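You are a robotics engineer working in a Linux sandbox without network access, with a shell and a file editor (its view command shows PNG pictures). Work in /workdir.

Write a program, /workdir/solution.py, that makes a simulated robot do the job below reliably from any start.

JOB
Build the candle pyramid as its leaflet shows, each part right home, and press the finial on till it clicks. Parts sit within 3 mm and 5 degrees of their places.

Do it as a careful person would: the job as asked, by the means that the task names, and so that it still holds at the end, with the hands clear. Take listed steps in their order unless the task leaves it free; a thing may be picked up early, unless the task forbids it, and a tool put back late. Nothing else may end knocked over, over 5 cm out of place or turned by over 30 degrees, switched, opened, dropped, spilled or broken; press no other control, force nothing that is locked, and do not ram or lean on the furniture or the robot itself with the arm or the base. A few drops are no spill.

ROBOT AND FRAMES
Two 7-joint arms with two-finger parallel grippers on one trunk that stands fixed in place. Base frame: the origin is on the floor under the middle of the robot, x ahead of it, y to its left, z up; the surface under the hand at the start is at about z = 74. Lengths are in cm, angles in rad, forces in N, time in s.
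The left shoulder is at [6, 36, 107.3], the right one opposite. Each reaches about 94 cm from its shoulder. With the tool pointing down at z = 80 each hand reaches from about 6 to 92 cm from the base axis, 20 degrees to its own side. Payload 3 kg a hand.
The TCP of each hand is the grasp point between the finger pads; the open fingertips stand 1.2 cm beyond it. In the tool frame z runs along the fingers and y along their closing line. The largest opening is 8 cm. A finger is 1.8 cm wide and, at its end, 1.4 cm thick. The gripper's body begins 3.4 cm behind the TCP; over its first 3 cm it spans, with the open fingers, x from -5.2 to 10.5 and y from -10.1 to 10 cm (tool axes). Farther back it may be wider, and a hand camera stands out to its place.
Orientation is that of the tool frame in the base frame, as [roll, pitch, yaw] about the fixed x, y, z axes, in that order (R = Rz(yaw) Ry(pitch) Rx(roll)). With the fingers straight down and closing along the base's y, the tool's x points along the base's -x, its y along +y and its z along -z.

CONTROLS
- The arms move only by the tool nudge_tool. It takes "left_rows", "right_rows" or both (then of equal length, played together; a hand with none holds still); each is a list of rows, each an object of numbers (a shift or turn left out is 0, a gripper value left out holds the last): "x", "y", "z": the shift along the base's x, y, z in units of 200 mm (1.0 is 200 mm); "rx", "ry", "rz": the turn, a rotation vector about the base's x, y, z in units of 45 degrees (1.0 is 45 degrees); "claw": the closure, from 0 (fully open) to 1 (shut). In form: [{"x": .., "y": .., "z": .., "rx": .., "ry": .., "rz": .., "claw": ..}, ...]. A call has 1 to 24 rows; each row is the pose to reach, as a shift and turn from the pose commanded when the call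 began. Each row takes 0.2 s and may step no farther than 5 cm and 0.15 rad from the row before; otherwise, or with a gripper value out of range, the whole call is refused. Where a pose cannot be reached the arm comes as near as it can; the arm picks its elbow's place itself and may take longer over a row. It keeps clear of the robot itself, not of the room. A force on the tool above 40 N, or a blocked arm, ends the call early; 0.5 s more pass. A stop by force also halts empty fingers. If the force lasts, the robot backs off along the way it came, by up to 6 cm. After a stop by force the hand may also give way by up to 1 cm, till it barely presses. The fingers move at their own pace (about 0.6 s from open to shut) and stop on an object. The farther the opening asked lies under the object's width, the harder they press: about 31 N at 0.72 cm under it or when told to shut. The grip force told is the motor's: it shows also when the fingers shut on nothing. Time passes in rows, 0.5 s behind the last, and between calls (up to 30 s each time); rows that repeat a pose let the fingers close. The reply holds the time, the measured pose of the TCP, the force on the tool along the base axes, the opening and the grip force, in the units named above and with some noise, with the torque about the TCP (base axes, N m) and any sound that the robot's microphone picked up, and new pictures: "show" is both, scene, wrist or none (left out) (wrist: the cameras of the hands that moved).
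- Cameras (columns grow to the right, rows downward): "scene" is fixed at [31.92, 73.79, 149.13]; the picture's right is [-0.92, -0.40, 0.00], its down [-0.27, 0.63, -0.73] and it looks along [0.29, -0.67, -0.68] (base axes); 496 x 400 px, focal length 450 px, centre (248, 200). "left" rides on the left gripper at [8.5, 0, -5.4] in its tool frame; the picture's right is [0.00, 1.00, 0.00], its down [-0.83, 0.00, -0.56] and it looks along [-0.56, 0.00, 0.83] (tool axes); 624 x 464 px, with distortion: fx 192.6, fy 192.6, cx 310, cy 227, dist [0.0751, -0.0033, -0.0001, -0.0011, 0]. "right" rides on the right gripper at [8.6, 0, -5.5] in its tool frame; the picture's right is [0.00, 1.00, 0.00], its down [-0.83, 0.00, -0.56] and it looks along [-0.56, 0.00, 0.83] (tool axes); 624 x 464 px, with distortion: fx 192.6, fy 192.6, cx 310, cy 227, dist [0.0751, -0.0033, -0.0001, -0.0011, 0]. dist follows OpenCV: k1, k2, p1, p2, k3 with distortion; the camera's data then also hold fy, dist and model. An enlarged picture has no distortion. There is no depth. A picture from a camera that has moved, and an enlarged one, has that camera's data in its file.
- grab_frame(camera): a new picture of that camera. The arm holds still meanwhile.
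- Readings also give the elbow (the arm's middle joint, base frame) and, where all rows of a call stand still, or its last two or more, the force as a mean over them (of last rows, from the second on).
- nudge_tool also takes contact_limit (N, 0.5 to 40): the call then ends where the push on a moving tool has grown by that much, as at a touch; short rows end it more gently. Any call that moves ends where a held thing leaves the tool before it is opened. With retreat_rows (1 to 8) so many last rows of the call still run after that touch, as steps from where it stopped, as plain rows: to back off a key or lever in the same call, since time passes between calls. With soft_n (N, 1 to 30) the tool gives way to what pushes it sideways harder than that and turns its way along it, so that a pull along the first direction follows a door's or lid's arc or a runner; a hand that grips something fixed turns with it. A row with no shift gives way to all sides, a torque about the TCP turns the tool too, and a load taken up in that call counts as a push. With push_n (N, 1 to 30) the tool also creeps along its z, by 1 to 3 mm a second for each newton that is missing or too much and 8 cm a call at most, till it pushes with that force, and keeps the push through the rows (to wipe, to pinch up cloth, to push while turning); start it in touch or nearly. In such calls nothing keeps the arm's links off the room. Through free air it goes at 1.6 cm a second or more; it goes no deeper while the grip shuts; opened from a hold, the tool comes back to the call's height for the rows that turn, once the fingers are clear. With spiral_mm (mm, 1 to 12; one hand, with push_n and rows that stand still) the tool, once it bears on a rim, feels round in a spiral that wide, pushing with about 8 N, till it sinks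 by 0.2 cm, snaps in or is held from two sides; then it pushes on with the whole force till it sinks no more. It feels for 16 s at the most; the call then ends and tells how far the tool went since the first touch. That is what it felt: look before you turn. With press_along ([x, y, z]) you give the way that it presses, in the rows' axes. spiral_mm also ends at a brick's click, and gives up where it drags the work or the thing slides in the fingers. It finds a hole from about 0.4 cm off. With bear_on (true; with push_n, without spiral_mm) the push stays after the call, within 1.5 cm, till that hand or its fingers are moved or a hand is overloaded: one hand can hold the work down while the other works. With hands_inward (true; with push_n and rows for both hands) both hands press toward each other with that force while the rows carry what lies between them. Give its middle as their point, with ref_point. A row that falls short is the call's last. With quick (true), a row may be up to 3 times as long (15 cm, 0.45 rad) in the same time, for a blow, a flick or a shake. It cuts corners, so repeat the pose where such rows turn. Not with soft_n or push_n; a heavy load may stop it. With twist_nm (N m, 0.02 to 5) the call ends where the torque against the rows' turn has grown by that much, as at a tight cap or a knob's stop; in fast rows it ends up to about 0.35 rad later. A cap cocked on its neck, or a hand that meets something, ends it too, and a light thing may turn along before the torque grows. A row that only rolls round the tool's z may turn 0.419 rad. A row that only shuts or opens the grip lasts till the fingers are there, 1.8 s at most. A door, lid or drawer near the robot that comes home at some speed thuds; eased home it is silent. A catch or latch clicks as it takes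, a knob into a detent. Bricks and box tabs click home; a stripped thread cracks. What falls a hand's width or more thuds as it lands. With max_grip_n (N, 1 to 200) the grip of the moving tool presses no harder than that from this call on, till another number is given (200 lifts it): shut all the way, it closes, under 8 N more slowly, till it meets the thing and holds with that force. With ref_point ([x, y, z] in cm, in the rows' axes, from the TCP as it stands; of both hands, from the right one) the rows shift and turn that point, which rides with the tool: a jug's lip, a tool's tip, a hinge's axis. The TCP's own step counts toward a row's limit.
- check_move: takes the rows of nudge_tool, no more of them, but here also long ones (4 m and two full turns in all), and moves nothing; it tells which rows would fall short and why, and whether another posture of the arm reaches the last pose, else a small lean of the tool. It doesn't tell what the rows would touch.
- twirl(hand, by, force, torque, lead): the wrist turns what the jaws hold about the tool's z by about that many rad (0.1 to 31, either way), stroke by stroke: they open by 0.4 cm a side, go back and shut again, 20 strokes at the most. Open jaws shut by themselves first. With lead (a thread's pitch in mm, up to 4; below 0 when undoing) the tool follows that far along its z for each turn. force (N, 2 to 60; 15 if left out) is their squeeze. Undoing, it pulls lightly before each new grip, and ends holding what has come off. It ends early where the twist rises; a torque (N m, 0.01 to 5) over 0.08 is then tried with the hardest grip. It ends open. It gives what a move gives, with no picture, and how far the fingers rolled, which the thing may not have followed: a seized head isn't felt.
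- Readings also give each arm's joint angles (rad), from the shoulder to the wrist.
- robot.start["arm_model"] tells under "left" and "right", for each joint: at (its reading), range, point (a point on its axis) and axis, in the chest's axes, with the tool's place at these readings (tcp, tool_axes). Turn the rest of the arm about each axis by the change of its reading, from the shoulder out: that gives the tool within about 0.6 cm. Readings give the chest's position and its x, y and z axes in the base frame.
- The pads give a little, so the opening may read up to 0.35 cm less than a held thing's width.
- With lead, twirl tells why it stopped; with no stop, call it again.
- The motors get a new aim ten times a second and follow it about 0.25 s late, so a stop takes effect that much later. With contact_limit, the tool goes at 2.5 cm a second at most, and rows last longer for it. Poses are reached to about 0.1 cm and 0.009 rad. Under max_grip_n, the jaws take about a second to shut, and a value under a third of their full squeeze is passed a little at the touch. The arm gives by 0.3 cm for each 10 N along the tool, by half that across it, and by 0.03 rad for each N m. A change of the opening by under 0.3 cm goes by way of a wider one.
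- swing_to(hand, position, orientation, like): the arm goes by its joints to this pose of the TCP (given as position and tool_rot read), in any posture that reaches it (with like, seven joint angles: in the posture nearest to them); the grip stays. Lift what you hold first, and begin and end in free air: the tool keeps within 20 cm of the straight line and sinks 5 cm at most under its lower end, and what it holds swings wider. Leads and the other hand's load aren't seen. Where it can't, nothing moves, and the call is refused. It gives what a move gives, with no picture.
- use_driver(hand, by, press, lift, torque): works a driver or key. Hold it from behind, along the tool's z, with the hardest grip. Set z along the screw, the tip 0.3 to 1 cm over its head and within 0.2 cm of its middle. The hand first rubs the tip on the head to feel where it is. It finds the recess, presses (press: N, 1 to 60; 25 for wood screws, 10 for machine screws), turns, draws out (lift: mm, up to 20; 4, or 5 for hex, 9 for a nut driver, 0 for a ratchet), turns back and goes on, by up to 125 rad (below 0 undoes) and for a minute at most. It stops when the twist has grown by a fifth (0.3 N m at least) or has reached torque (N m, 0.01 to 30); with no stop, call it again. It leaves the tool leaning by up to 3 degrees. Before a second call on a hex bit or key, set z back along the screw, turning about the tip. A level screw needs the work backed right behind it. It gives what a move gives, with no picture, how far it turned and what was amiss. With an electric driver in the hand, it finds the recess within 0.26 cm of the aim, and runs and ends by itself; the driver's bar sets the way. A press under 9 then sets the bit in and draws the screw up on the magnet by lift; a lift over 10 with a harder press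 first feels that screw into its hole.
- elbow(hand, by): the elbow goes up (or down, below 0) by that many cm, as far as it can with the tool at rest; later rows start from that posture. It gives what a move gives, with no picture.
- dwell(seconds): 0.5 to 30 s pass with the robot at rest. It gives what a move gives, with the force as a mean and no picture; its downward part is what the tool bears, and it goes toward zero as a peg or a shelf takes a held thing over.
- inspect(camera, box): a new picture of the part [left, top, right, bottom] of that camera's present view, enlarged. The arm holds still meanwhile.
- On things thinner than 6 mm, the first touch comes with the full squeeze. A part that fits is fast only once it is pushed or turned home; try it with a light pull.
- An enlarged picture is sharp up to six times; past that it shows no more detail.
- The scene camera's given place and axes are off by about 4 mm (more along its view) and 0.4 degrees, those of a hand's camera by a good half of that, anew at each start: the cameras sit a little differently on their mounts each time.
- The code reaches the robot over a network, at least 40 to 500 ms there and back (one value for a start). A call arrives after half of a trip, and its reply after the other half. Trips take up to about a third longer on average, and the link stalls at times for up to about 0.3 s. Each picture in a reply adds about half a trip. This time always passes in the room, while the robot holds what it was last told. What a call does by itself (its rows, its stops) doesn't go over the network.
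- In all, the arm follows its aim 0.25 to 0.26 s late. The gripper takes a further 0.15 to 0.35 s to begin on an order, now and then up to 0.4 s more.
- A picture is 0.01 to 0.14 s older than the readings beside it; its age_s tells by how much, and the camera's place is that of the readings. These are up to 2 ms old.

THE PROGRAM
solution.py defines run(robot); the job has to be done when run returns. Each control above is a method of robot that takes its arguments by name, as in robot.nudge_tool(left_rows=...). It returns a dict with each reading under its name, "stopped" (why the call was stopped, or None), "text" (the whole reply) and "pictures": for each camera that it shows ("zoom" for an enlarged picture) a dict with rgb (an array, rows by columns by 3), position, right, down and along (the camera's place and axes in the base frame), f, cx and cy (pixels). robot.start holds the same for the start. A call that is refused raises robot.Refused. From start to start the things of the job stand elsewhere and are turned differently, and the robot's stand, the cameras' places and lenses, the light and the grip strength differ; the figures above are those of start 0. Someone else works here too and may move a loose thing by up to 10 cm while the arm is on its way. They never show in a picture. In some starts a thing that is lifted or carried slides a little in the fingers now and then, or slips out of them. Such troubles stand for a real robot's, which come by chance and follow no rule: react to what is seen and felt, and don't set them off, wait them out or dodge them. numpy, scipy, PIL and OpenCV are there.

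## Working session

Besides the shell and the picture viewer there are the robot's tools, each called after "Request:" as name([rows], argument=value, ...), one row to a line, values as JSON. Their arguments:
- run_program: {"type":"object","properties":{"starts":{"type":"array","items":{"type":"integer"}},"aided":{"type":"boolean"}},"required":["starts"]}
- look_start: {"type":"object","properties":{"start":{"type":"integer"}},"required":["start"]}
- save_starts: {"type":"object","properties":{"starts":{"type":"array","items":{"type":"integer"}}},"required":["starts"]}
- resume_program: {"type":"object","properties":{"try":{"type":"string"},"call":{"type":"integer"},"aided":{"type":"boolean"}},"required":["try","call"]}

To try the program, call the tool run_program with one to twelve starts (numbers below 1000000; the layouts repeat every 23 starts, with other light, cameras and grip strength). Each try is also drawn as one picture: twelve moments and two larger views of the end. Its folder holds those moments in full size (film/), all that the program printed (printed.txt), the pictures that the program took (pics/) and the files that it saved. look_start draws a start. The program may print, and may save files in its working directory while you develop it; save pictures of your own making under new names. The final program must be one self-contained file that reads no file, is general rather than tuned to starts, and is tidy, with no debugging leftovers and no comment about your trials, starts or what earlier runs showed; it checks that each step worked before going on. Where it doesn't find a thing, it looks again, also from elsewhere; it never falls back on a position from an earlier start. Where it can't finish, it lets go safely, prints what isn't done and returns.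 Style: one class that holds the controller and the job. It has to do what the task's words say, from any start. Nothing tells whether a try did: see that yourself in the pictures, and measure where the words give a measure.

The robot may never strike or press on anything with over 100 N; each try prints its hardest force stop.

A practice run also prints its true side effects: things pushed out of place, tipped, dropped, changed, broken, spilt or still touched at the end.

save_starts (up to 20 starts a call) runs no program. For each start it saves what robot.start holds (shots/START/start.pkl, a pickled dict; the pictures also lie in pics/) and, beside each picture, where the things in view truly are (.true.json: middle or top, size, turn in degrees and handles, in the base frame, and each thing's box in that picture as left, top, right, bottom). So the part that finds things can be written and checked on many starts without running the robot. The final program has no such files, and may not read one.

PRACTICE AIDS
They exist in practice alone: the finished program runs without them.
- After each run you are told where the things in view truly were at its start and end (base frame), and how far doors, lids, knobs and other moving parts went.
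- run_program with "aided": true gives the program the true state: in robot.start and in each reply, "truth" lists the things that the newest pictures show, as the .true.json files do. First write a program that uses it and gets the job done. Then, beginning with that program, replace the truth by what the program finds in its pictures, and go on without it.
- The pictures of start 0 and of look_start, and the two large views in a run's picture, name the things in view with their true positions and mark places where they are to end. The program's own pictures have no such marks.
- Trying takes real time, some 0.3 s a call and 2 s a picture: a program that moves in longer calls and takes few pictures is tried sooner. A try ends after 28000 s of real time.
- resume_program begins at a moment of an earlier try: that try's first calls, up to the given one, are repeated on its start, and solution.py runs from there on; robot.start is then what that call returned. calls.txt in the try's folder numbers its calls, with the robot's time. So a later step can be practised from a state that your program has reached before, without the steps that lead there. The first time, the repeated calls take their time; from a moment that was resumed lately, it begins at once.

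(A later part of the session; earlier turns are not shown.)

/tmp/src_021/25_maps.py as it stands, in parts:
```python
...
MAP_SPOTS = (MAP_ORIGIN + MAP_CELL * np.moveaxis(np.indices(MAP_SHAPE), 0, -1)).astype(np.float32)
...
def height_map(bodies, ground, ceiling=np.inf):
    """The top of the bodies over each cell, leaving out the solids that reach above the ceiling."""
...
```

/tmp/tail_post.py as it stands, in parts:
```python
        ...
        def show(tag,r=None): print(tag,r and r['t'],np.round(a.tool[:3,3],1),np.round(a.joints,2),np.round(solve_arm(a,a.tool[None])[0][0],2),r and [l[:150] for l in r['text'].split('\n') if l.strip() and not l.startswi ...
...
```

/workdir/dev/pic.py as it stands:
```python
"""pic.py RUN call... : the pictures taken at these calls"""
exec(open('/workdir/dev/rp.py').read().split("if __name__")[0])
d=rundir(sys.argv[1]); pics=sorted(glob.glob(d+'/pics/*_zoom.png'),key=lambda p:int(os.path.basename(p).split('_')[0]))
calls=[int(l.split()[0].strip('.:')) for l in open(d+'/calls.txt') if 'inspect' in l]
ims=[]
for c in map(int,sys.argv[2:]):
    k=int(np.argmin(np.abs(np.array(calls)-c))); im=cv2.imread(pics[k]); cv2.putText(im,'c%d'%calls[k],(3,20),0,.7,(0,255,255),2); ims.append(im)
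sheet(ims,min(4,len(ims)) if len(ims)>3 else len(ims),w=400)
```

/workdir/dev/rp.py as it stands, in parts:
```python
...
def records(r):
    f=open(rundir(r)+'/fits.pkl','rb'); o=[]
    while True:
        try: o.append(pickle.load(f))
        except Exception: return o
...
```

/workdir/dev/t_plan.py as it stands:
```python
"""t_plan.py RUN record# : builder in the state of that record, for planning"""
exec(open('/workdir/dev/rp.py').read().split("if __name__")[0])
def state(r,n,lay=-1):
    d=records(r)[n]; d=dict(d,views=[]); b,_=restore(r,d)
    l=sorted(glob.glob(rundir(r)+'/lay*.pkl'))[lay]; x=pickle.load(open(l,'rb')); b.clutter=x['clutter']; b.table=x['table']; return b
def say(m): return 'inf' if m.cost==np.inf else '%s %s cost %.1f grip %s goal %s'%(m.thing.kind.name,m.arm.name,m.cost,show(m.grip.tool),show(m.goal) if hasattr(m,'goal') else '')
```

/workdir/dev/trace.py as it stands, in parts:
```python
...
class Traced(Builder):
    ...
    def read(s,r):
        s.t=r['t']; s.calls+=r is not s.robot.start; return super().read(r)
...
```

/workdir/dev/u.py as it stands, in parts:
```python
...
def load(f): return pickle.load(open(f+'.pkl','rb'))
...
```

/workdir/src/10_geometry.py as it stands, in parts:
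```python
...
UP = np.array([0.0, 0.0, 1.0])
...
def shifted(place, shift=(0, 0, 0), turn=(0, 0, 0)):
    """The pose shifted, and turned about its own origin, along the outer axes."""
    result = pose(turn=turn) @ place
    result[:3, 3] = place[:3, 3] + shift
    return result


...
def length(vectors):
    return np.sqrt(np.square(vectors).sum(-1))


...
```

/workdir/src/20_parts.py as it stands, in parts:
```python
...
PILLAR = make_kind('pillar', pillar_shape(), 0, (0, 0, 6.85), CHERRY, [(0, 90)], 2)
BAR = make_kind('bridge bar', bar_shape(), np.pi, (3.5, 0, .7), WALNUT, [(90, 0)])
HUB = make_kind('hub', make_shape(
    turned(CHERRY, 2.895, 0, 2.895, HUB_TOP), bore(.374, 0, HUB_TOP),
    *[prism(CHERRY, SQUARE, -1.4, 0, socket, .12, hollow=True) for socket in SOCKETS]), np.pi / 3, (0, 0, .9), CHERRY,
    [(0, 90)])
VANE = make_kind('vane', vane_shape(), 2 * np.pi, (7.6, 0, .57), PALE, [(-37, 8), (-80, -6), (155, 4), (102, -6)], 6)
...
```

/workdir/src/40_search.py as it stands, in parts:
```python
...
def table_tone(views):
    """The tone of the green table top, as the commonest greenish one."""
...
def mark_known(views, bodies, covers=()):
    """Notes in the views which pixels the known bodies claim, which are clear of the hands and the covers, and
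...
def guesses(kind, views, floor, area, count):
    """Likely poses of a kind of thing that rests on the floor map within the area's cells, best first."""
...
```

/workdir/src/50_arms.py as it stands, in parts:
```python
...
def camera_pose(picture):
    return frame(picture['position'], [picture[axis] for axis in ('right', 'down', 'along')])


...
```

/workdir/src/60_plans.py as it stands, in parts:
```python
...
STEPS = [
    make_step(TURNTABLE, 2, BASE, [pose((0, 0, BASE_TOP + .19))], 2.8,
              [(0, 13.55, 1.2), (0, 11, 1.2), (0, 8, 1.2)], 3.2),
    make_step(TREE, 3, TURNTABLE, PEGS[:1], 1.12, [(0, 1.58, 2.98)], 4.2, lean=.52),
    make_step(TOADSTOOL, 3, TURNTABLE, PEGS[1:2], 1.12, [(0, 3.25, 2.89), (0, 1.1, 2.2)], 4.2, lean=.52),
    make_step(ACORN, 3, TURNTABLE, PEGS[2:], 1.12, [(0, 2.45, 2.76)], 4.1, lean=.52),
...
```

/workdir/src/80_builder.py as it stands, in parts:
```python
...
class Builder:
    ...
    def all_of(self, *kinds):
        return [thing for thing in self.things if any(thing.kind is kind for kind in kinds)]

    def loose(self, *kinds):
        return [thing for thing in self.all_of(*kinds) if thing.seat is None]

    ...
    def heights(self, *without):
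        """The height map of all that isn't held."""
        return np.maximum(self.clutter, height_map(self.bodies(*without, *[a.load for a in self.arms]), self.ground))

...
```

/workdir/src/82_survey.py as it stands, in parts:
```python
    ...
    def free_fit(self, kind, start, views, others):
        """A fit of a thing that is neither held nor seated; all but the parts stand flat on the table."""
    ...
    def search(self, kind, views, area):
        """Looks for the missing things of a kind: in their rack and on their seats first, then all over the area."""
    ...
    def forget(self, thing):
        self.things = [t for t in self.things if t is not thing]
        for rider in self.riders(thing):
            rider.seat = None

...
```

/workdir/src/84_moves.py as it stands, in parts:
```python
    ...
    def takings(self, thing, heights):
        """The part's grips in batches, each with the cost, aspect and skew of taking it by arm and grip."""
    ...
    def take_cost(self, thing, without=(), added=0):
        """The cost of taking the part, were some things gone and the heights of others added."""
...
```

```bash
cd /workdir && export OMP_NUM_THREADS=1; python - <<'EOF'
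import json,glob,os,numpy as np
d='runs/041_start223'
calls={int(l.split()[0]):(float(l.split()[1]),l.split()[3]) for l in open(d+'/calls.txt')}
pics=sorted(glob.glob(d+'/pics/*_zoom.json'),key=lambda p:int(os.path.basename(p).split('_')[0]))
ins=[c for c in calls if calls[c][1]=='inspect']
print(len(pics),len(ins)); j=json.load(open(pics[0])); print(list(j))
out=[]
for c,p in zip(ins,pics):
    j=json.load(open(p)); pos=np.array(j['position']); al=np.array(j['along'])
    if pos[2]<95:
        hit=pos+al*(75.5-pos[2])/al[2] if al[2]<-0.3 else pos
        if np.hypot(hit[0]-64.3,hit[1]-6.4)>12 and al[2]<-0.3: out.append('c%d@%d(%.0f,%.0f)'%(c,calls[c][0],*hit[:2]))
print(' '.join(out))
EOF
```

```text
465 465
['position', 'right', 'down', 'along', 'f', 'cx', 'cy', 'age_s']
c19@51(66,-22) c26@64(66,34) c37@89(97,15) c67@153(47,18) c70@158(47,19) c75@166(46,19) c102@221(43,44) c105@227(48,27) c110@235(48,28) c125@269(57,29) c129@275(51,28) c131@279(61,31) c135@293(55,19) c138@297(55,27) c143@305(55,26) c151@324(55,28) c155@331(55,33) c157@334(55,23) c160@349(66,31) c163@353(57,29) c168@361(59,30) c183@393(57,30) c187@399(52,28) c189@403(61,30) c193@417(55,18) c196@421(55,27) c201@428(55,26) c209@448(58,32) c213@454(60,37) c215@458(57,27) c220@468(58,29) c250@528(71,50) c253@532(69,45) c258@540(69,46) c285@587(75,24) c290@595(75,24) c310@624(75,26) c313@629(76,30) c318@637(76,30) c341@677(74,33) c344@681(76,36) c349@688(76,35) c373@725(77,44) c376@729(76,41) c381@737(76,42) c408@778(58,-4) c471@875(74,-33) c474@879(72,-36) c479@887(72,-36) c506@946(88,1) c509@951(81,9) c514@959(81,9) c546@1032(49,-26) c549@1035(47,-25) c554@1043(47,-25) c578@1087(53,-21) c581@1091(49,-16) c586@1098(50,-16) c610@1143(67,-14) c613@1147(67,-13) c618@1154(67,-13) c646@1208(62,-13) c651@1215(62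,-13) c675@1254(72,-11) c678@1258(72,-15) c683@1266(72,-15) c705@1302(60,-42) c708@1306(57,-43) c713@1313(57,-42) c744@1389(60,-37) c747@1393(56,-39) c752@1401(57,-38) c818@1543(53,-29) c821@1547(50,-30) c826@1555(51,-30)
```

```bash
cd /workdir && export OMP_NUM_THREADS=1; python - <<'EOF'
import cv2,glob,os,numpy as np
rows=[]
for s in range(219,231):
    if s==223: continue
    pics=sorted(glob.glob(f'runs/041_start{s}/pics/*_zoom.png'),key=lambda p:int(os.path.basename(p).split('_')[0]))
    ims=[cv2.resize(cv2.imread(p),(270,200)) for p in (pics[-4],pics[-1])]
    cv2.putText(ims[0],str(s),(3,20),0,.7,(0,255,255),2); rows.append(np.hstack(ims))
rows.append(rows[0]*0)
cv2.imwrite('/tmp/ends.png',np.vstack([np.hstack(rows[i:i+3]) for i in range(0,12,3)]))
EOF
python dev/pic.py 041_223 506 509 514 520 524 536 540 783
```

```text
(no output)
```

View /tmp/ends.png

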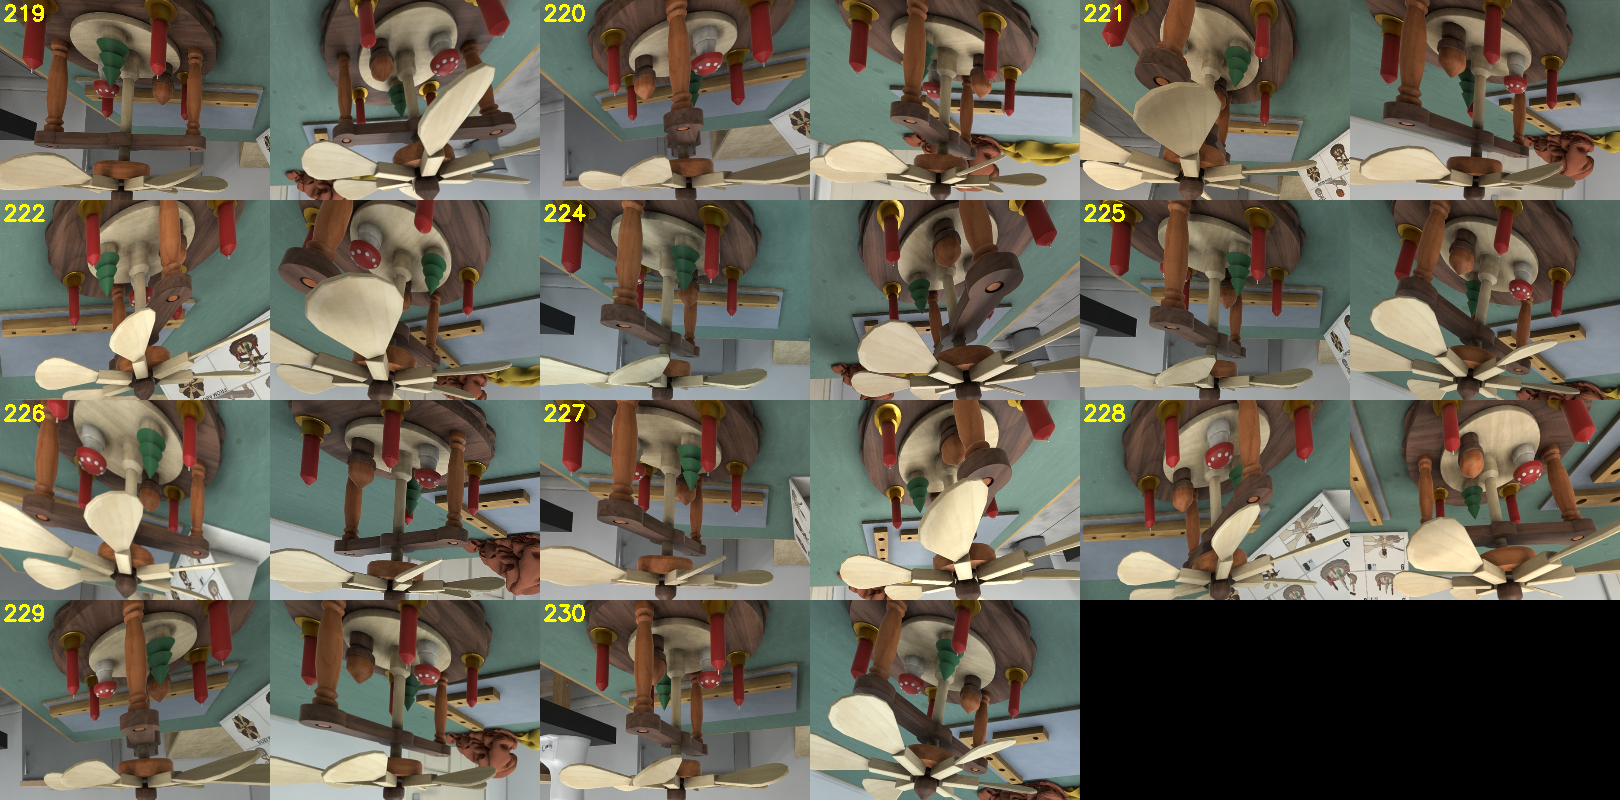

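View /tmp/a.png

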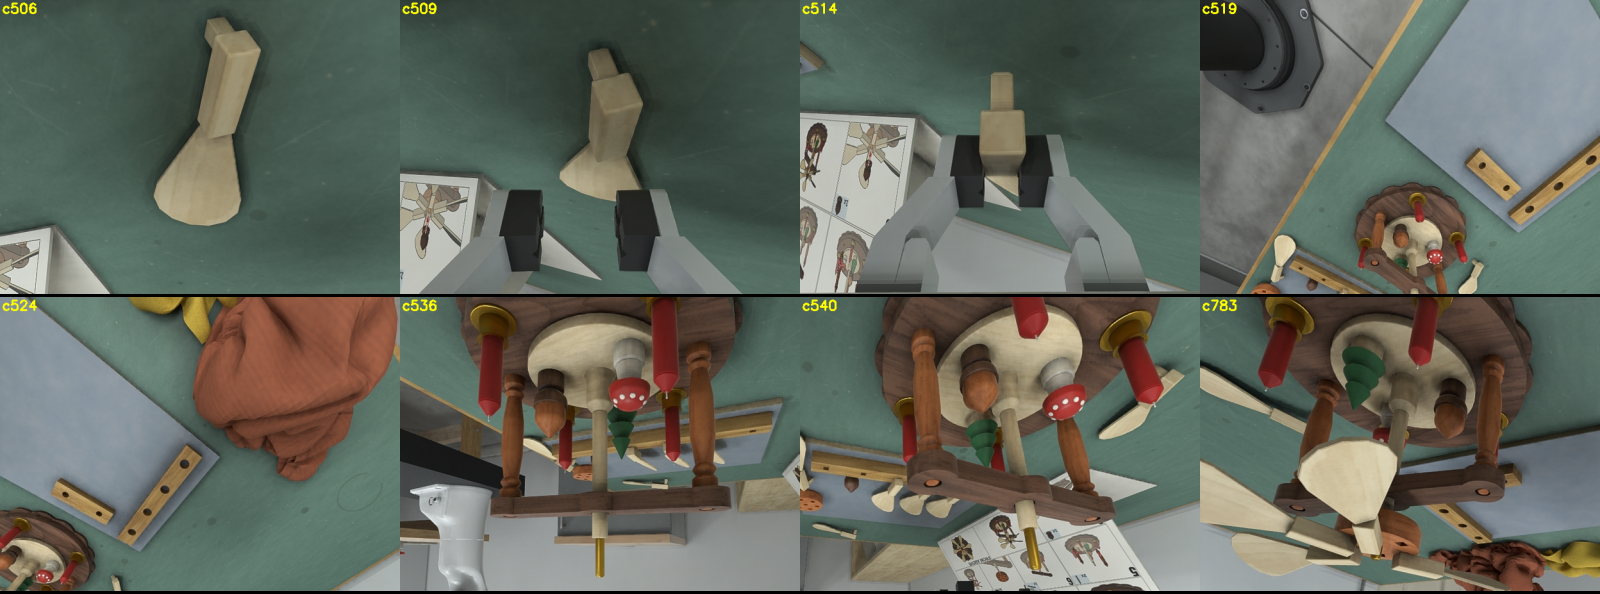

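```bash
cd /workdir && python - <<'EOF'
import glob,re
for f in sorted(glob.glob('runs/03[125]_*/log.txt'),key=lambda f:int(re.search(r'start(\d+)',f)[1])%23):
    s=int(re.search(r'start(\d+)',f)[1]); n=0; out=[]; L=open(f).read().split('\n')
    for i,l in enumerate(L):
        if re.search(r'NOTE \D+ \d ',l): n+=1
        m=re.search(r'FETCH (\D+) (left|right) cost (\S+) seat None aside',l)
        if m:
            p=next((re.findall(r'\((\S+) (\S+) \S+ \|',x)[-1] for x in L[i:i+14] if 'fit#' in x and m[1] in x),('0','0'))
            out.append('%s@%d(%.0f,%.0f)c%.0f'%(m[1],n,float(p[0]),float(p[1]),float(m[3])))
    print('L%d'%(s%23),s,' '.join(out))
EOF
```

```text
L0 207 vane@0(91,12)c22 finial@12(52,-3)c20
L0 184 vane@0(96,9)c22 finial@12(52,-3)c18
L1 208 
L1 185 
L2 186 vane@0(86,4)c23
L2 209 vane@0(86,4)c23
L3 210 
L3 187 
L4 211 vane@0(85,7)c34 vane@12(56,4)c18
L4 188 vane@0(85,7)c32 candle@3(81,30)c7 vane@12(56,4)c18
L5 212 
L6 213 candle@3(81,51)c6 pillar@3(68,35)c16 vane@8(78,6)c24 vane@12(87,20)c20
L6 190 candle@2(81,51)c6 vane@8(78,6)c22 vane@12(87,20)c19
L7 214 finial@8(80,-14)c13
L7 191 finial@8(79,-14)c13
L8 192 finial@12(64,-8)c6
L8 215 finial@12(64,-8)c6
L9 193 vane@0(80,1)c16
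L9 216 vane@0(80,1)c16
L10 217 vane@0(88,4)c22 vane@12(85,19)c21
L10 194 vane@0(88,4)c22 vane@11(85,19)c19
L11 218 vane@0(88,3)c30 vane@4(50,-3)c18
L11 195 vane@0(88,3)c24 vane@4(50,-3)c18
L12 196 vane@0(86,11)c35 candle@3(86,35)c9 candle@3(86,34)c10 pillar@3(80,35)c14 vane@8(56,13)c15
L12 173 vane@0(86,11)c35 pillar@3(80,35)c15 pillar@3(74,35)c15 vane@8(56,13)c15
L13 197 vane@0(80,-5)c18 pillar@8(69,15)c14 vane@8(84,6)c22
L14 198 vane@12(80,6)c18
L15 199 vane@0(84,1)c25 finial@12(59,-14)c7
L16 200 vane@10(81,10)c17
L17 201 vane@0(83,9)c25 vane@0(83,9)c28
L18 202 vane@12(82,12)c22
L19 180 
L19 203 
L20 204 vane@0(82,2)c27
L21 205 vane@0(83,8)c21 vane@12(78,-10)c29
L22 206 vane@0(85,8)c33
```

```bash
cd /workdir && export OMP_NUM_THREADS=1; cat > /tmp/t.py <<'EOF'
exec(open('/workdir/dev/t_plan.py').read())
for r,xy in [('032_200',(81,10)),('032_198',(80,6)),('032_202',(82,12)),('031_194',(85,19)),('032_205',(78,-10)),('035_213',(87,20)),('035_213',(78,6))]:
    recs=records(r); out=[]
    for stage in 0,8,12:
        i=next((i for i,d in enumerate(recs) if i>25 and sum(s is not None for _,_,s in d['things'])>=stage and not any(a['load'] for a in d['arms'])),None)
        b=state(r,i,0)
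        if stage==0: v0=min(b.loose(VANE),key=lambda t:length(t.place[:2,3]-xy)).place
        v=b.loose(VANE)[0]; rng=np.random.default_rng(0); cs=[]
        H=b.heights(*b.loose(*STEPS))
        for k in range(10):
            v.place=v0 if k==0 else shifted(v0,(*rng.normal(0,2,2),0),rng.normal(0,.5)*UP)
            cs.append(min(next((x.costs.min() for x in b.takings(v,H) if x.costs.min()<np.inf),np.inf),99))
        out.append('@%d c%.0f ok %d/10'%(stage,cs[0],sum(c<99 for c in cs)))
    print(r,xy,out,flush=True)
EOF
timeout 560 python /tmp/t.py 2>&1 | cut -c1-200
```

```text
032_200 (81, 10) ['@0 c8 ok 9/10', '@8 c11 ok 9/10', '@12 c7 ok 8/10']
032_198 (80, 6) ['@0 c7 ok 10/10', '@8 c13 ok 8/10', '@12 c15 ok 8/10']
032_202 (82, 12) ['@0 c11 ok 10/10', '@8 c11 ok 10/10', '@12 c14 ok 10/10']
031_194 (85, 19) ['@0 c9 ok 9/10', '@8 c12 ok 9/10', '@12 c12 ok 9/10']
032_205 (78, -10) ['@0 c17 ok 10/10', '@8 c17 ok 10/10', '@12 c17 ok 10/10']
035_213 (87, 20) ['@0 c8 ok 10/10', '@8 c20 ok 10/10', '@12 c12 ok 9/10']
035_213 (78, 6) ['@0 c7 ok 10/10', '@8 c11 ok 9/10', '@12 c17 ok 9/10']
```

```bash
cd /workdir && export OMP_NUM_THREADS=1; cat > dev/s223.py <<'EOF'
exec(open('/workdir/dev/t_plan.py').read())
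import json
def state223(vanes=5):
    recs=records('032_200'); i=next(i for i,d in enumerate(recs) if sum(s is not None for _,_,s in d['things'])>=12+vanes and not any(a['load'] for a in d['arms']))
    b=state('032_200',i,0); v=b.loose(VANE)
    for x in v[1:]: b.forget(x)
    return b,v[0]
if len(sys.argv)>1:
    b,v=state223(); d='/workdir/runs/041_start223'
    ins=[int(l.split()[0]) for l in open(d+'/calls.txt') if 'inspect' in l]
    pics=sorted(glob.glob(d+'/pics/*_zoom.json'),key=lambda p:int(os.path.basename(p).split('_')[0])); views=[]
    for c in 721,760,796,859:
        p=pics[int(np.argmin(np.abs(np.array(ins)-c)))]; j=json.load(open(p)); arm=b.arms[0]
        w=Record(arm=arm,reading=arm.reading,given=camera_pose(j),place=camera_pose(j),f=j['f'],centre=np.array([j['cx'],j['cy']]),codes=None,ridges=None,surface=None,image=cv2.GaussianBlur(cv2.imread(p[:-4]+'png')[...,::-1].copy(),(0,0),.8),hands=[]); mark_known([w],[]); views.append(w)
    arm.tone=table_tone(views); near=length(MAP_SPOTS-(83,10))<8
    for s in guesses(VANE,views,height_map([],b.ground),near,8)[:3]:
        f=b.free_fit(VANE,s,views,[]); print(show(f.place),f.score); v.place=f.place
        print('   now',b.take_cost(v),'no vanes',b.take_cost(v,b.all_of(VANE)),'no hub',b.take_cost(v,b.all_of(VANE,HUB)),'no bar',b.take_cost(v,b.all_of(VANE,HUB,BAR,PILLAR)),'bare',b.take_cost(v,b.all_of(*STEPS)))
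EOF
timeout 300 python dev/s223.py 1 2>&1 | cut -c1-200
```

```text
(79.70 9.79 75.59 | -34.8 8.5 -57.4) 0.6671283155722258
   now inf no vanes inf no hub inf no bar 4.8893736464274955 bare 4.8893736464274955
(79.68 9.79 75.69 | -35.0 8.8 -57.3) 0.6657210540309363
   now inf no vanes inf no hub inf no bar 3.719884239424378 bare 3.719884239424378
(83.07 1.99 75.49 | 12.4 1.9 107.9) 0.21023752575322172
   now inf no vanes inf no hub inf no bar 4.570733223998518 bare 4.5383014343406005
```

```bash
cd /workdir && cmp solution.py bak/solution_041.py && echo same && wc -l solution.py && ls src dev bak | head -150 && cat dev/build.sh
```

```text
same
2432 solution.py
bak:
solution_041.py
src_026
src_027
src_029
src_030
src_031
src_034
src_035
src_041

dev:
base.py
build.sh
cal0.py
clut.py
e.py
ed.py
ev.sh
exp_assembly.py
ins.py
lay0.pkl
lay1.pkl
lay10.pkl
lay11.pkl
lay12.pkl
lay13.pkl
lay14.pkl
lay15.pkl
lay16.pkl
lay17.pkl
lay18.pkl
lay19.pkl
lay2.pkl
lay20.pkl
lay21.pkl
lay22.pkl
lay3.pkl
lay4.pkl
lay5.pkl
lay6.pkl
lay7.pkl
lay8.pkl
lay9.pkl
lg.sh
load.py
maps.py
mfit.py
mkresume.py
mock.py
mock0.py
mosaic.py
moved.py
old.py
ortho.py
pic.py
rp.py
s223.py
stray.py
sv.py
t_end.py
t_far.py
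t_find.py
t_find2.py
t_flip.py
t_hard.py
t_hub.py
t_hub2.py
t_miss.py
t_plan.py
t_rake.py
t_reg.py
t_search.py
t_stock.py
t_take.py
tail_noise.py
tail_survey.py
tile.py
trace.py
u.py
unused.py
wedge.py

src:
00_head.py
10_geometry.py
20_parts.py
25_maps.py
30_edges.py
40_search.py
50_arms.py
60_plans.py
80_builder.py
82_survey.py
84_moves.py
86_job.py
#!/bin/bash
# build.sh [dev-tail ...] : concatenates src (and dev tails) into solution.py
cd /workdir; cat src/*.py "$@" > solution.py; python -c "import ast;ast.parse(open('solution.py').read())" && wc -l solution.py
```

```bash
cd /workdir && wc -l src/*.py && cat src/86_job.py
```

```text
    13 src/00_head.py
   249 src/10_geometry.py
   142 src/20_parts.py
    31 src/25_maps.py
   155 src/30_edges.py
   347 src/40_search.py
   150 src/50_arms.py
   293 src/60_plans.py
   268 src/80_builder.py
   208 src/82_survey.py
   228 src/84_moves.py
   348 src/86_job.py
  2432 total

    # ------------------------------------------------------------ handling the parts
    def look_at(self, arm, thing, margin=1.0):
        return self.snap(arm, moved(thing.place, thing.kind.shape.middle), thing.kind.shape.radius + margin)

    def look_both(self, thing, margin=1.0):
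        return [self.look_at(arm, thing, margin) for arm in self.arms]

    def close_on(self, move):
        """Comes down on the part and closes the jaws, level if it stands fast; tells whether it lay as planned."""
        arm, thing, kind, fast = move.arm, move.thing, move.thing.kind, self.stands_fast(move.thing)

        def aim():
            tool = shifted(thing.place @ move.aspect @ move.grip.tool, turn=move.skew * UP)
            return shifted(tool, turn=fast * np.cross(tool[:3, 1], tool[:3, 1] * (1, 1, 0)))

        planned, opening = aim(), opening_for(kind, move.skew)
        self.travel(arm, raised(planned, 7), opening)
        for height, pace in (3, 0.5), (0, 0.3):
            self.must_refit(thing, [self.look_at(arm, thing)])
            if length((aim() - planned)[:3, 3]) > 3 and remoteness(arm, thing) > FAR:
                raise RuntimeError(f'the {kind.name} lies far out, and not where it was expected')
            if length((aim() - planned)[:3, 3]) > 0.45 or turn_between(aim(), planned) > 0.3:
                return False
            self.feel(arm, raised(aim(), arm.tool[2, 3] - aim()[2, 3]))
            if self.feel(arm, raised(aim(), height), pace) > 0.6:
                arm.failures.append(planned)
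                raise RuntimeError(f'something is in the way of the {kind.name}')
        self.stay(arm, 2, move.grip.width - SQUEEZE)
        if not -0.35 < arm.opening - move.grip.width < 0.55:
            arm.failures.append(planned)
            self.stay(arm, 2, opening)
            raise RuntimeError(f'the fingers did not get a good hold of the {kind.name}')
        return True

    def lifts_rack(self, thing, view, height):
        """Whether the view shows the part's rack raised by that height."""
        mark_known([view], [], [(thing.kind.shape, thing.place)])
        scores = [likeness(tray.kind.key, np.array([tray.place, raised(tray.place, height)]), [view], 0.4, 400)
                  for tray in self.all_of(thing.kind.tray)]
        return any(lifted > resting + 0.25 for resting, lifted in scores)

    def fetch(self, move):
        """Picks the part up, unless it proves to lie elsewhere than planned, and measures how it is held; one
        that binds in its rack is put back. A finial that rests on its seat is first pressed where it is."""
        arm, thing, kind = move.arm, move.thing, move.thing.kind
        self.clicked &= kind is not FINIAL
        if not self.close_on(move):
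            return
        start, fast = arm.tool, self.stands_fast(thing)
        miss = moved(inverse(thing.place @ move.aspect @ move.grip.tool), start[:3, 3]) * (1, 0, 1)
        hold = (move.aspect @ move.grip.tool if kind.key else move.grip.tool) @ pose(miss)
        arm.load, arm.grip = thing, Record(tool=hold, width=move.grip.width, cost=0)
        thing.seat, thing.aside, self.turns = None, move.aside, 0
        if kind is FINIAL and any(length((seat - thing.place)[:3, 3]) < 1 for seat in self.seat_places(kind)):
            self.press(arm, self.seat_places(kind)[0])
            if not self.clicked:
                self.feel(arm, raised(start, 0.5), 0.14)
        if self.leaves_finial(arm):
            return
        self.move(arm, raised(start, 3.5), 0.7)
        view = self.look_at(arm, thing)
        if fast and self.lifts_rack(thing, view, 3.5):
            arm.failures.append(start)
            self.feel(arm, start)
            self.let_go(arm, thing.place)
            raise RuntimeError(f'the {kind.name} binds in its rack')
        self.must_refit(thing, [view])

    def shove(self, move):
        """Leads the turntable or a tray through the move's places without lifting it."""
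        arm, thing = move.arm, move.thing
        if self.close_on(move):
            motions = move.places @ inverse(move.places[0])
            self.drawn |= thing.kind is VANE_TRAY
            self.turns += 1
            if not self.follow(arm, motions @ arm.tool):
                raise RuntimeError(f'the {thing.kind.name} could not be led all the way')
            for other in [part for part in self.loose(*STEPS) if lies_on(part, thing)] + [thing]:
                self.relocate(other, motions[-1] @ other.place)
            self.stay(arm, 2, thing.kind.opening)
            self.feel(arm, raised(arm.tool, 6))
            self.must_refit(thing, [self.look_at(arm, thing)])

    def clings(self, arm, thing):
        """Whether the part has gone along with one of the opened fingers."""
        gap = arm.tool[:3, 1] * (arm.opening - arm.grip.width) / 2
        places = np.array([shifted(thing.place, side * gap) for side in (0, 1, -1)])
        scores = likeness(thing.kind.shape, places, [self.look_at(arm, thing)], 0.15, 200)
        return scores[1:].max() > max(1.15 * scores[0], 0.15)

    def let_go(self, arm, place):
        """Leaves the part at the place and rises; if it clings to a finger, it is first gripped and let go anew."""
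        thing, arm.load = arm.load, None
        thing.place = place
        self.stay(arm, 2, thing.kind.opening)
        for _ in range(3):
            if not self.clings(arm, thing):
                break
            self.stay(arm, 2, arm.grip.width - SQUEEZE)
            self.stay(arm, 2, thing.kind.opening)
        self.feel(arm, raised(arm.tool, 5))

    def leaves_finial(self, arm):
        """Lets go of a held finial that has clicked on, as all that spins now hangs from it; tells whether it did."""
        thing = arm.load
        if not (thing and thing.kind is FINIAL and self.clicked):
            return False
        if self.height_over(arm, self.carrier(FINIAL).place @ FINIAL.seats[0]) > 0.2:
            self.feel(arm, raised(arm.tool, -4), 0.14)
        self.let_go(arm, thing.place)
        self.review([thing], [self.look_at(arm, thing)])
        return True

    def bring(self, arm, place, pace=0.5, play=0.02):
        """Moves the held part towards the place till it touches; turns it only if it is off by more than the play."""
        if turn_between(place, arm.load.place) < play:
            place = shifted(arm.load.place, (place - arm.load.place)[:3, 3])
        return self.feel(arm, place @ arm.grip.tool, pace)

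    def lay_down(self, move):
        arm, thing = move.arm, move.thing
        self.travel(arm, raised(move.goal @ arm.grip.tool, 3))
        self.must_refit(thing, [self.look_at(arm, thing)])
        if turn_between(move.goal, thing.place) > 0.25:
            return
        if self.bring(arm, raised(move.goal, 1.5)) > 0.5:
            raise RuntimeError(f'something is in the way of the {thing.kind.name}')
        self.bring(arm, raised(move.goal, -1), 0.2)
        self.let_go(arm, move.rest if thing.kind is VANE else end_pose(thing.kind, thing.place))
        self.must_refit(thing, [self.look_at(arm, thing, 2)])

    def rake(self, move):
        """Sets the foot of the held pillar down behind a part that lies too far out, and draws that nearer."""
        arm, pillar, far, planned = move.arm, move.thing, move.far, move.far.place
        self.rakes += 1
        self.travel(arm, raised(move.goal @ arm.grip.tool, 5))
        self.must_refit(pillar, [self.look_at(arm, pillar)])
        self.must_refit(far, [self.look_at(arm, far)])
        if length((far.place - planned)[:3, 3]) > 1 or turn_between(move.goal, pillar.place) > 0.25:
            return
        self.bring(arm, move.goal)
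        self.feel(arm, shifted(arm.tool, move.stroke.sweep))
        self.feel(arm, raised(arm.tool, 5))
        far.place = shifted(far.place, move.stroke.push)
        self.must_refit(far, [self.look_at(arm, far, 4)])

    def watch(self, arm, goal):
        """Brings the other hand's camera to where it sees the held part go into its seat."""
        kind, tool = arm.load.kind, goal @ arm.grip.tool
        tools = np.array([arm.tool, raised(tool, kind.depth + 5), tool])
        hover = raised(goal, kind.depth + 0.5)
        sights = np.vstack([moved(place, polar(1.3, np.arange(6) * np.pi / 3, 0.3)) for place in (goal, hover)])
        bodies = self.bodies(arm.load) + hand_bodies(hover @ arm.grip.tool, arm.opening)
        self.take_post(self.other(arm), hover[:3, 3], [(tool @ arm.lens.mount)[:3, 3]],
                       all_balls(arm, tools, solve_arm(arm, tools)[0]), sights, bodies)

    def height_over(self, arm, goal):
        return moved(inverse(goal), arm.load.place[:3, 3])[2]

    def seat_views(self, kind, goal):
        """Pictures from both hands of a seat and of a part over it, wide enough to show how its carrier has spun."""
        carrier = self.carrier(kind)
        if carrier.kind is TURNTABLE and kind is not HUB:
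            return self.snap_both(moved(carrier.place, 3 * UP), 7)
        return self.snap_both(moved(goal, (kind.depth + 0.5) * UP), min(kind.shape.radius, 5) + 1)

    def measure_over_seat(self, arm, goal):
        """Measures the held part and the carrier of its seat, each by itself and then against each other."""
        thing, carrier = arm.load, self.carrier(arm.load.kind)
        views = self.seat_views(thing.kind, goal)
        self.must_refit(carrier, views, goal)
        self.must_refit(thing, views)
        shape, members = self.measured(carrier)
        bodies = [Record(shape=shape, place=carrier.place, about=goal,
                         spreads=FLAT if carrier.kind is BASE else SEATED),
                  Record(shape=thing.kind.shape, place=thing.place, about=arm.tool, spreads=HELD)]
        register(*views[::-arm.side], bodies, self.bodies(thing, *members))
        self.relocate(carrier, bodies[0].place)
        self.relocate(thing, bodies[1].place)

    def insert(self, arm, seat):
        """Lowers the held part into its seat: as measured, then beside that, and at last feeling round for it.
        Tells whether it is in; it is lifted clear if the seat has moved off or the part has swung in the fingers."""
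        thing, kind = arm.load, arm.load.kind
        carrier, entered = self.carrier(kind), min(kind.depth - 0.45, 0.8)

        def goal(height=0.0, beside=(0, 0)):
            return seated_pose(kind, carrier.place @ seat, thing.place) @ pose((*beside, height))

        def swung():
            return turn_between(goal(), thing.place) > 0.25

        for beside, spiral in PROBES:
            if self.bring(arm, goal(kind.depth + 0.6)) > 1:
                break
            self.measure_over_seat(arm, goal())
            if length((goal(kind.depth + 0.6) - thing.place)[:3, 3]) < 1.2:
                self.bring(arm, goal(kind.depth + 0.35, beside))
                self.bring(arm, goal(-0.3, beside), 0.14, np.inf)
                if spiral and self.height_over(arm, goal()) > entered:
                    down = -goal()[:3, 2]
                    self.stay(arm, 4, push_n=8, spiral_mm=spiral, press_along=down.tolist())
                    self.feel(arm, shifted(arm.tool, (self.height_over(arm, goal()) + 0.3) * down), 0.14)
                if self.height_over(arm, goal()) < entered:
                    self.must_refit(thing, self.seat_views(kind, goal()))
                if self.height_over(arm, goal()) < entered and not swung() or kind is FINIAL and self.clicked:
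                    return True
                self.feel(arm, raised(arm.tool, kind.depth + 0.4 - self.height_over(arm, goal())))
            if length((goal(kind.depth + 0.6) - thing.place)[:3, 3]) > 1.2 or swung():
                self.feel(arm, raised(arm.tool, 3))
                return False
        arm.failures.append(goal() @ arm.grip.tool)
        raise RuntimeError(f'the {kind.name} would not go in')

    def press(self, arm, goal):
        """Presses the part home, harder and harder: the finial till it clicks, another till it is down."""
        finial = arm.load.kind is FINIAL
        for force in (8, 14, 22) if finial else (8,):
            if not (self.clicked if finial else self.height_over(arm, goal) < 0.2):
                self.move(arm, shifted(arm.tool, -(0.4 + force / 15) * goal[:3, 2]), 0.14, contact_limit=force)

    def seat(self, move):
        """Carries the held part to its seat, sets it in, and looks whether it sits right home."""
        arm, thing, kind = move.arm, move.thing, move.thing.kind
        carrier = self.carrier(kind)
        seat = inverse(carrier.place) @ move.goal
        self.travel(arm, raised(move.goal @ arm.grip.tool, kind.depth + 3.5))
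        self.watch(arm, move.goal)
        self.must_refit(thing, self.look_both(thing))
        self.must_refit(carrier, self.look_both(carrier, 1 if carrier.kind is not HUB else 6))
        goal = seated_pose(kind, carrier.place @ seat, thing.place)
        if length((goal - move.goal)[:3, 3]) > 1 or turn_between(goal, thing.place) > 0.25:
            return
        self.bring(arm, raised(goal, thing.place[2, 3] - goal[2, 3]))
        if not self.insert(arm, seat):
            self.leaves_finial(arm)
            return
        self.press(arm, carrier.place @ seat)
        self.let_go(arm, thing.place)
        views = self.snap_both(moved(goal, kind.shape.middle), max(kind.shape.radius + 2, 8 * bool(carrier.kind.key)))
        thing.seat = move.seat
        self.must_refit(carrier, views, goal)
        self.relocate(thing, seated_pose(kind, carrier.place @ seat, thing.place))
        if kind.key:
            self.find_spin(thing, views)
        thing.seat = None
        self.must_refit(thing, views)
        self.note_seat(thing)
        if thing.seat is None:
            self.review([carrier, thing], views + self.side_views(goal[2, 3] - self.ground + 1, 9))

    # ------------------------------------------------------------ the job
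    def due(self):
        """The kinds of part that aren't all home, in the leaflet's order."""
        return [kind for kind in STEPS if self.free_seats(kind)]

    def choose(self):
        """The next move. Where there is none, the map of the unknown things, which errs high, is pared down, and
        at last the jaws may swing any part round."""
        due = self.due()
        for self.stuck in False, False, False, True:
            move = self.next_move([kind for kind in due if kind.number == due[0].number])
            if move.cost < np.inf:
                return move
            self.clutter = np.maximum(cv2.erode(self.clutter, disc(0.5)) - 1, np.float32(self.ground))
        raise RuntimeError(f'no grip brings the {due[0].name} home')

    def advance(self):
        """Makes the next move, and keeps the trail of the tool's poses since a part last came home."""
        move = self.choose()
        if hasattr(move, 'places'):
            self.shove(move)
            return
        move.arm.trail += [move.thing.place @ move.aspect @ move.grip.tool, move.goal @ move.grip.tool]
        if not move.arm.load:
            self.fetch(move)
        elif hasattr(move, 'stroke'):
            self.rake(move)
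        elif move.seat is None:
            self.lay_down(move)
        else:
            self.seat(move)
        if move.thing.seat is not None:
            for arm in self.arms:
                arm.trail = []

    def set_down(self, arm):
        """Lowers what the hand holds onto an open spot near by, by feel alone, and lets go."""
        thing, shape = arm.load, arm.load.kind.shape
        ways = MAP_SPOTS - moved(thing.place, shape.middle)[:2]
        space = np.minimum(open_space(self.heights(), self.table, self.centre()), shape.radius + 2)
        scores = space - 0.1 * length(ways) - 0.05 * length(MAP_SPOTS - arm.points[1, :2])
        self.attempt(self.travel, arm, shifted(arm.tool, (*ways.reshape(-1, 2)[scores.argmax()], 0)))
        self.feel(arm, raised(arm.tool, self.ground - arm.tool[2, 3]))
        self.let_go(arm, thing.place)
        self.forget(thing)

    def free_hand(self, arm):
        """Lifts the hand off what it may touch, and lays down what it holds."""
        if not self.leaves_finial(arm) and arm.tool[2, 3] < self.ground + 24:
            self.feel(arm, within_reach(arm, raised(arm.tool, 4)[None])[0])
        if arm.load:
            move = self.move_aside(arm.load)
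            if move.cost < np.inf:
                self.attempt(self.lay_down, move)
        if arm.load:
            self.set_down(arm)

    def attempt(self, action, *arguments):
        """Carries out the action; tells whether that went without a setback."""
        try:
            action(*arguments)
        except Exception as trouble:
            print(f'Setback: {trouble}')
            return False
        return True

    def work(self):
        """Looks the table over, from elsewhere too if parts are missing, and goes through the steps that are left."""
        self.survey()
        if self.surveys == 1 and any(self.missing(kind) for kind in STEPS):
            self.survey()
        while self.due() and self.moves < MOST_MOVES:
            self.moves += 1
            self.advance()
            if not self.due():
                self.review([thing for thing in self.in_order() if thing.seat is not None], self.side_views(9, 12))

    def build(self):
        """Does the job; after a setback it frees its hands and carries on from what it then finds."""
        for _ in range(MOST_SETBACKS):
            if self.attempt(self.work):
                break
            for arm in self.arms:
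                self.attempt(self.free_hand, arm)
        self.finish()

    def finish(self):
        """Lays down what is still held, takes the hands clear and says what is left undone."""
        for action, arm in itertools.product((self.free_hand, self.park), self.arms):
            self.attempt(action, arm)
        undone = ', '.join(kind.name for kind in self.due())
        print(f'Not done: {undone}.' if undone else 'The pyramid is built.')


def run(robot):
    Builder(robot).build()
```

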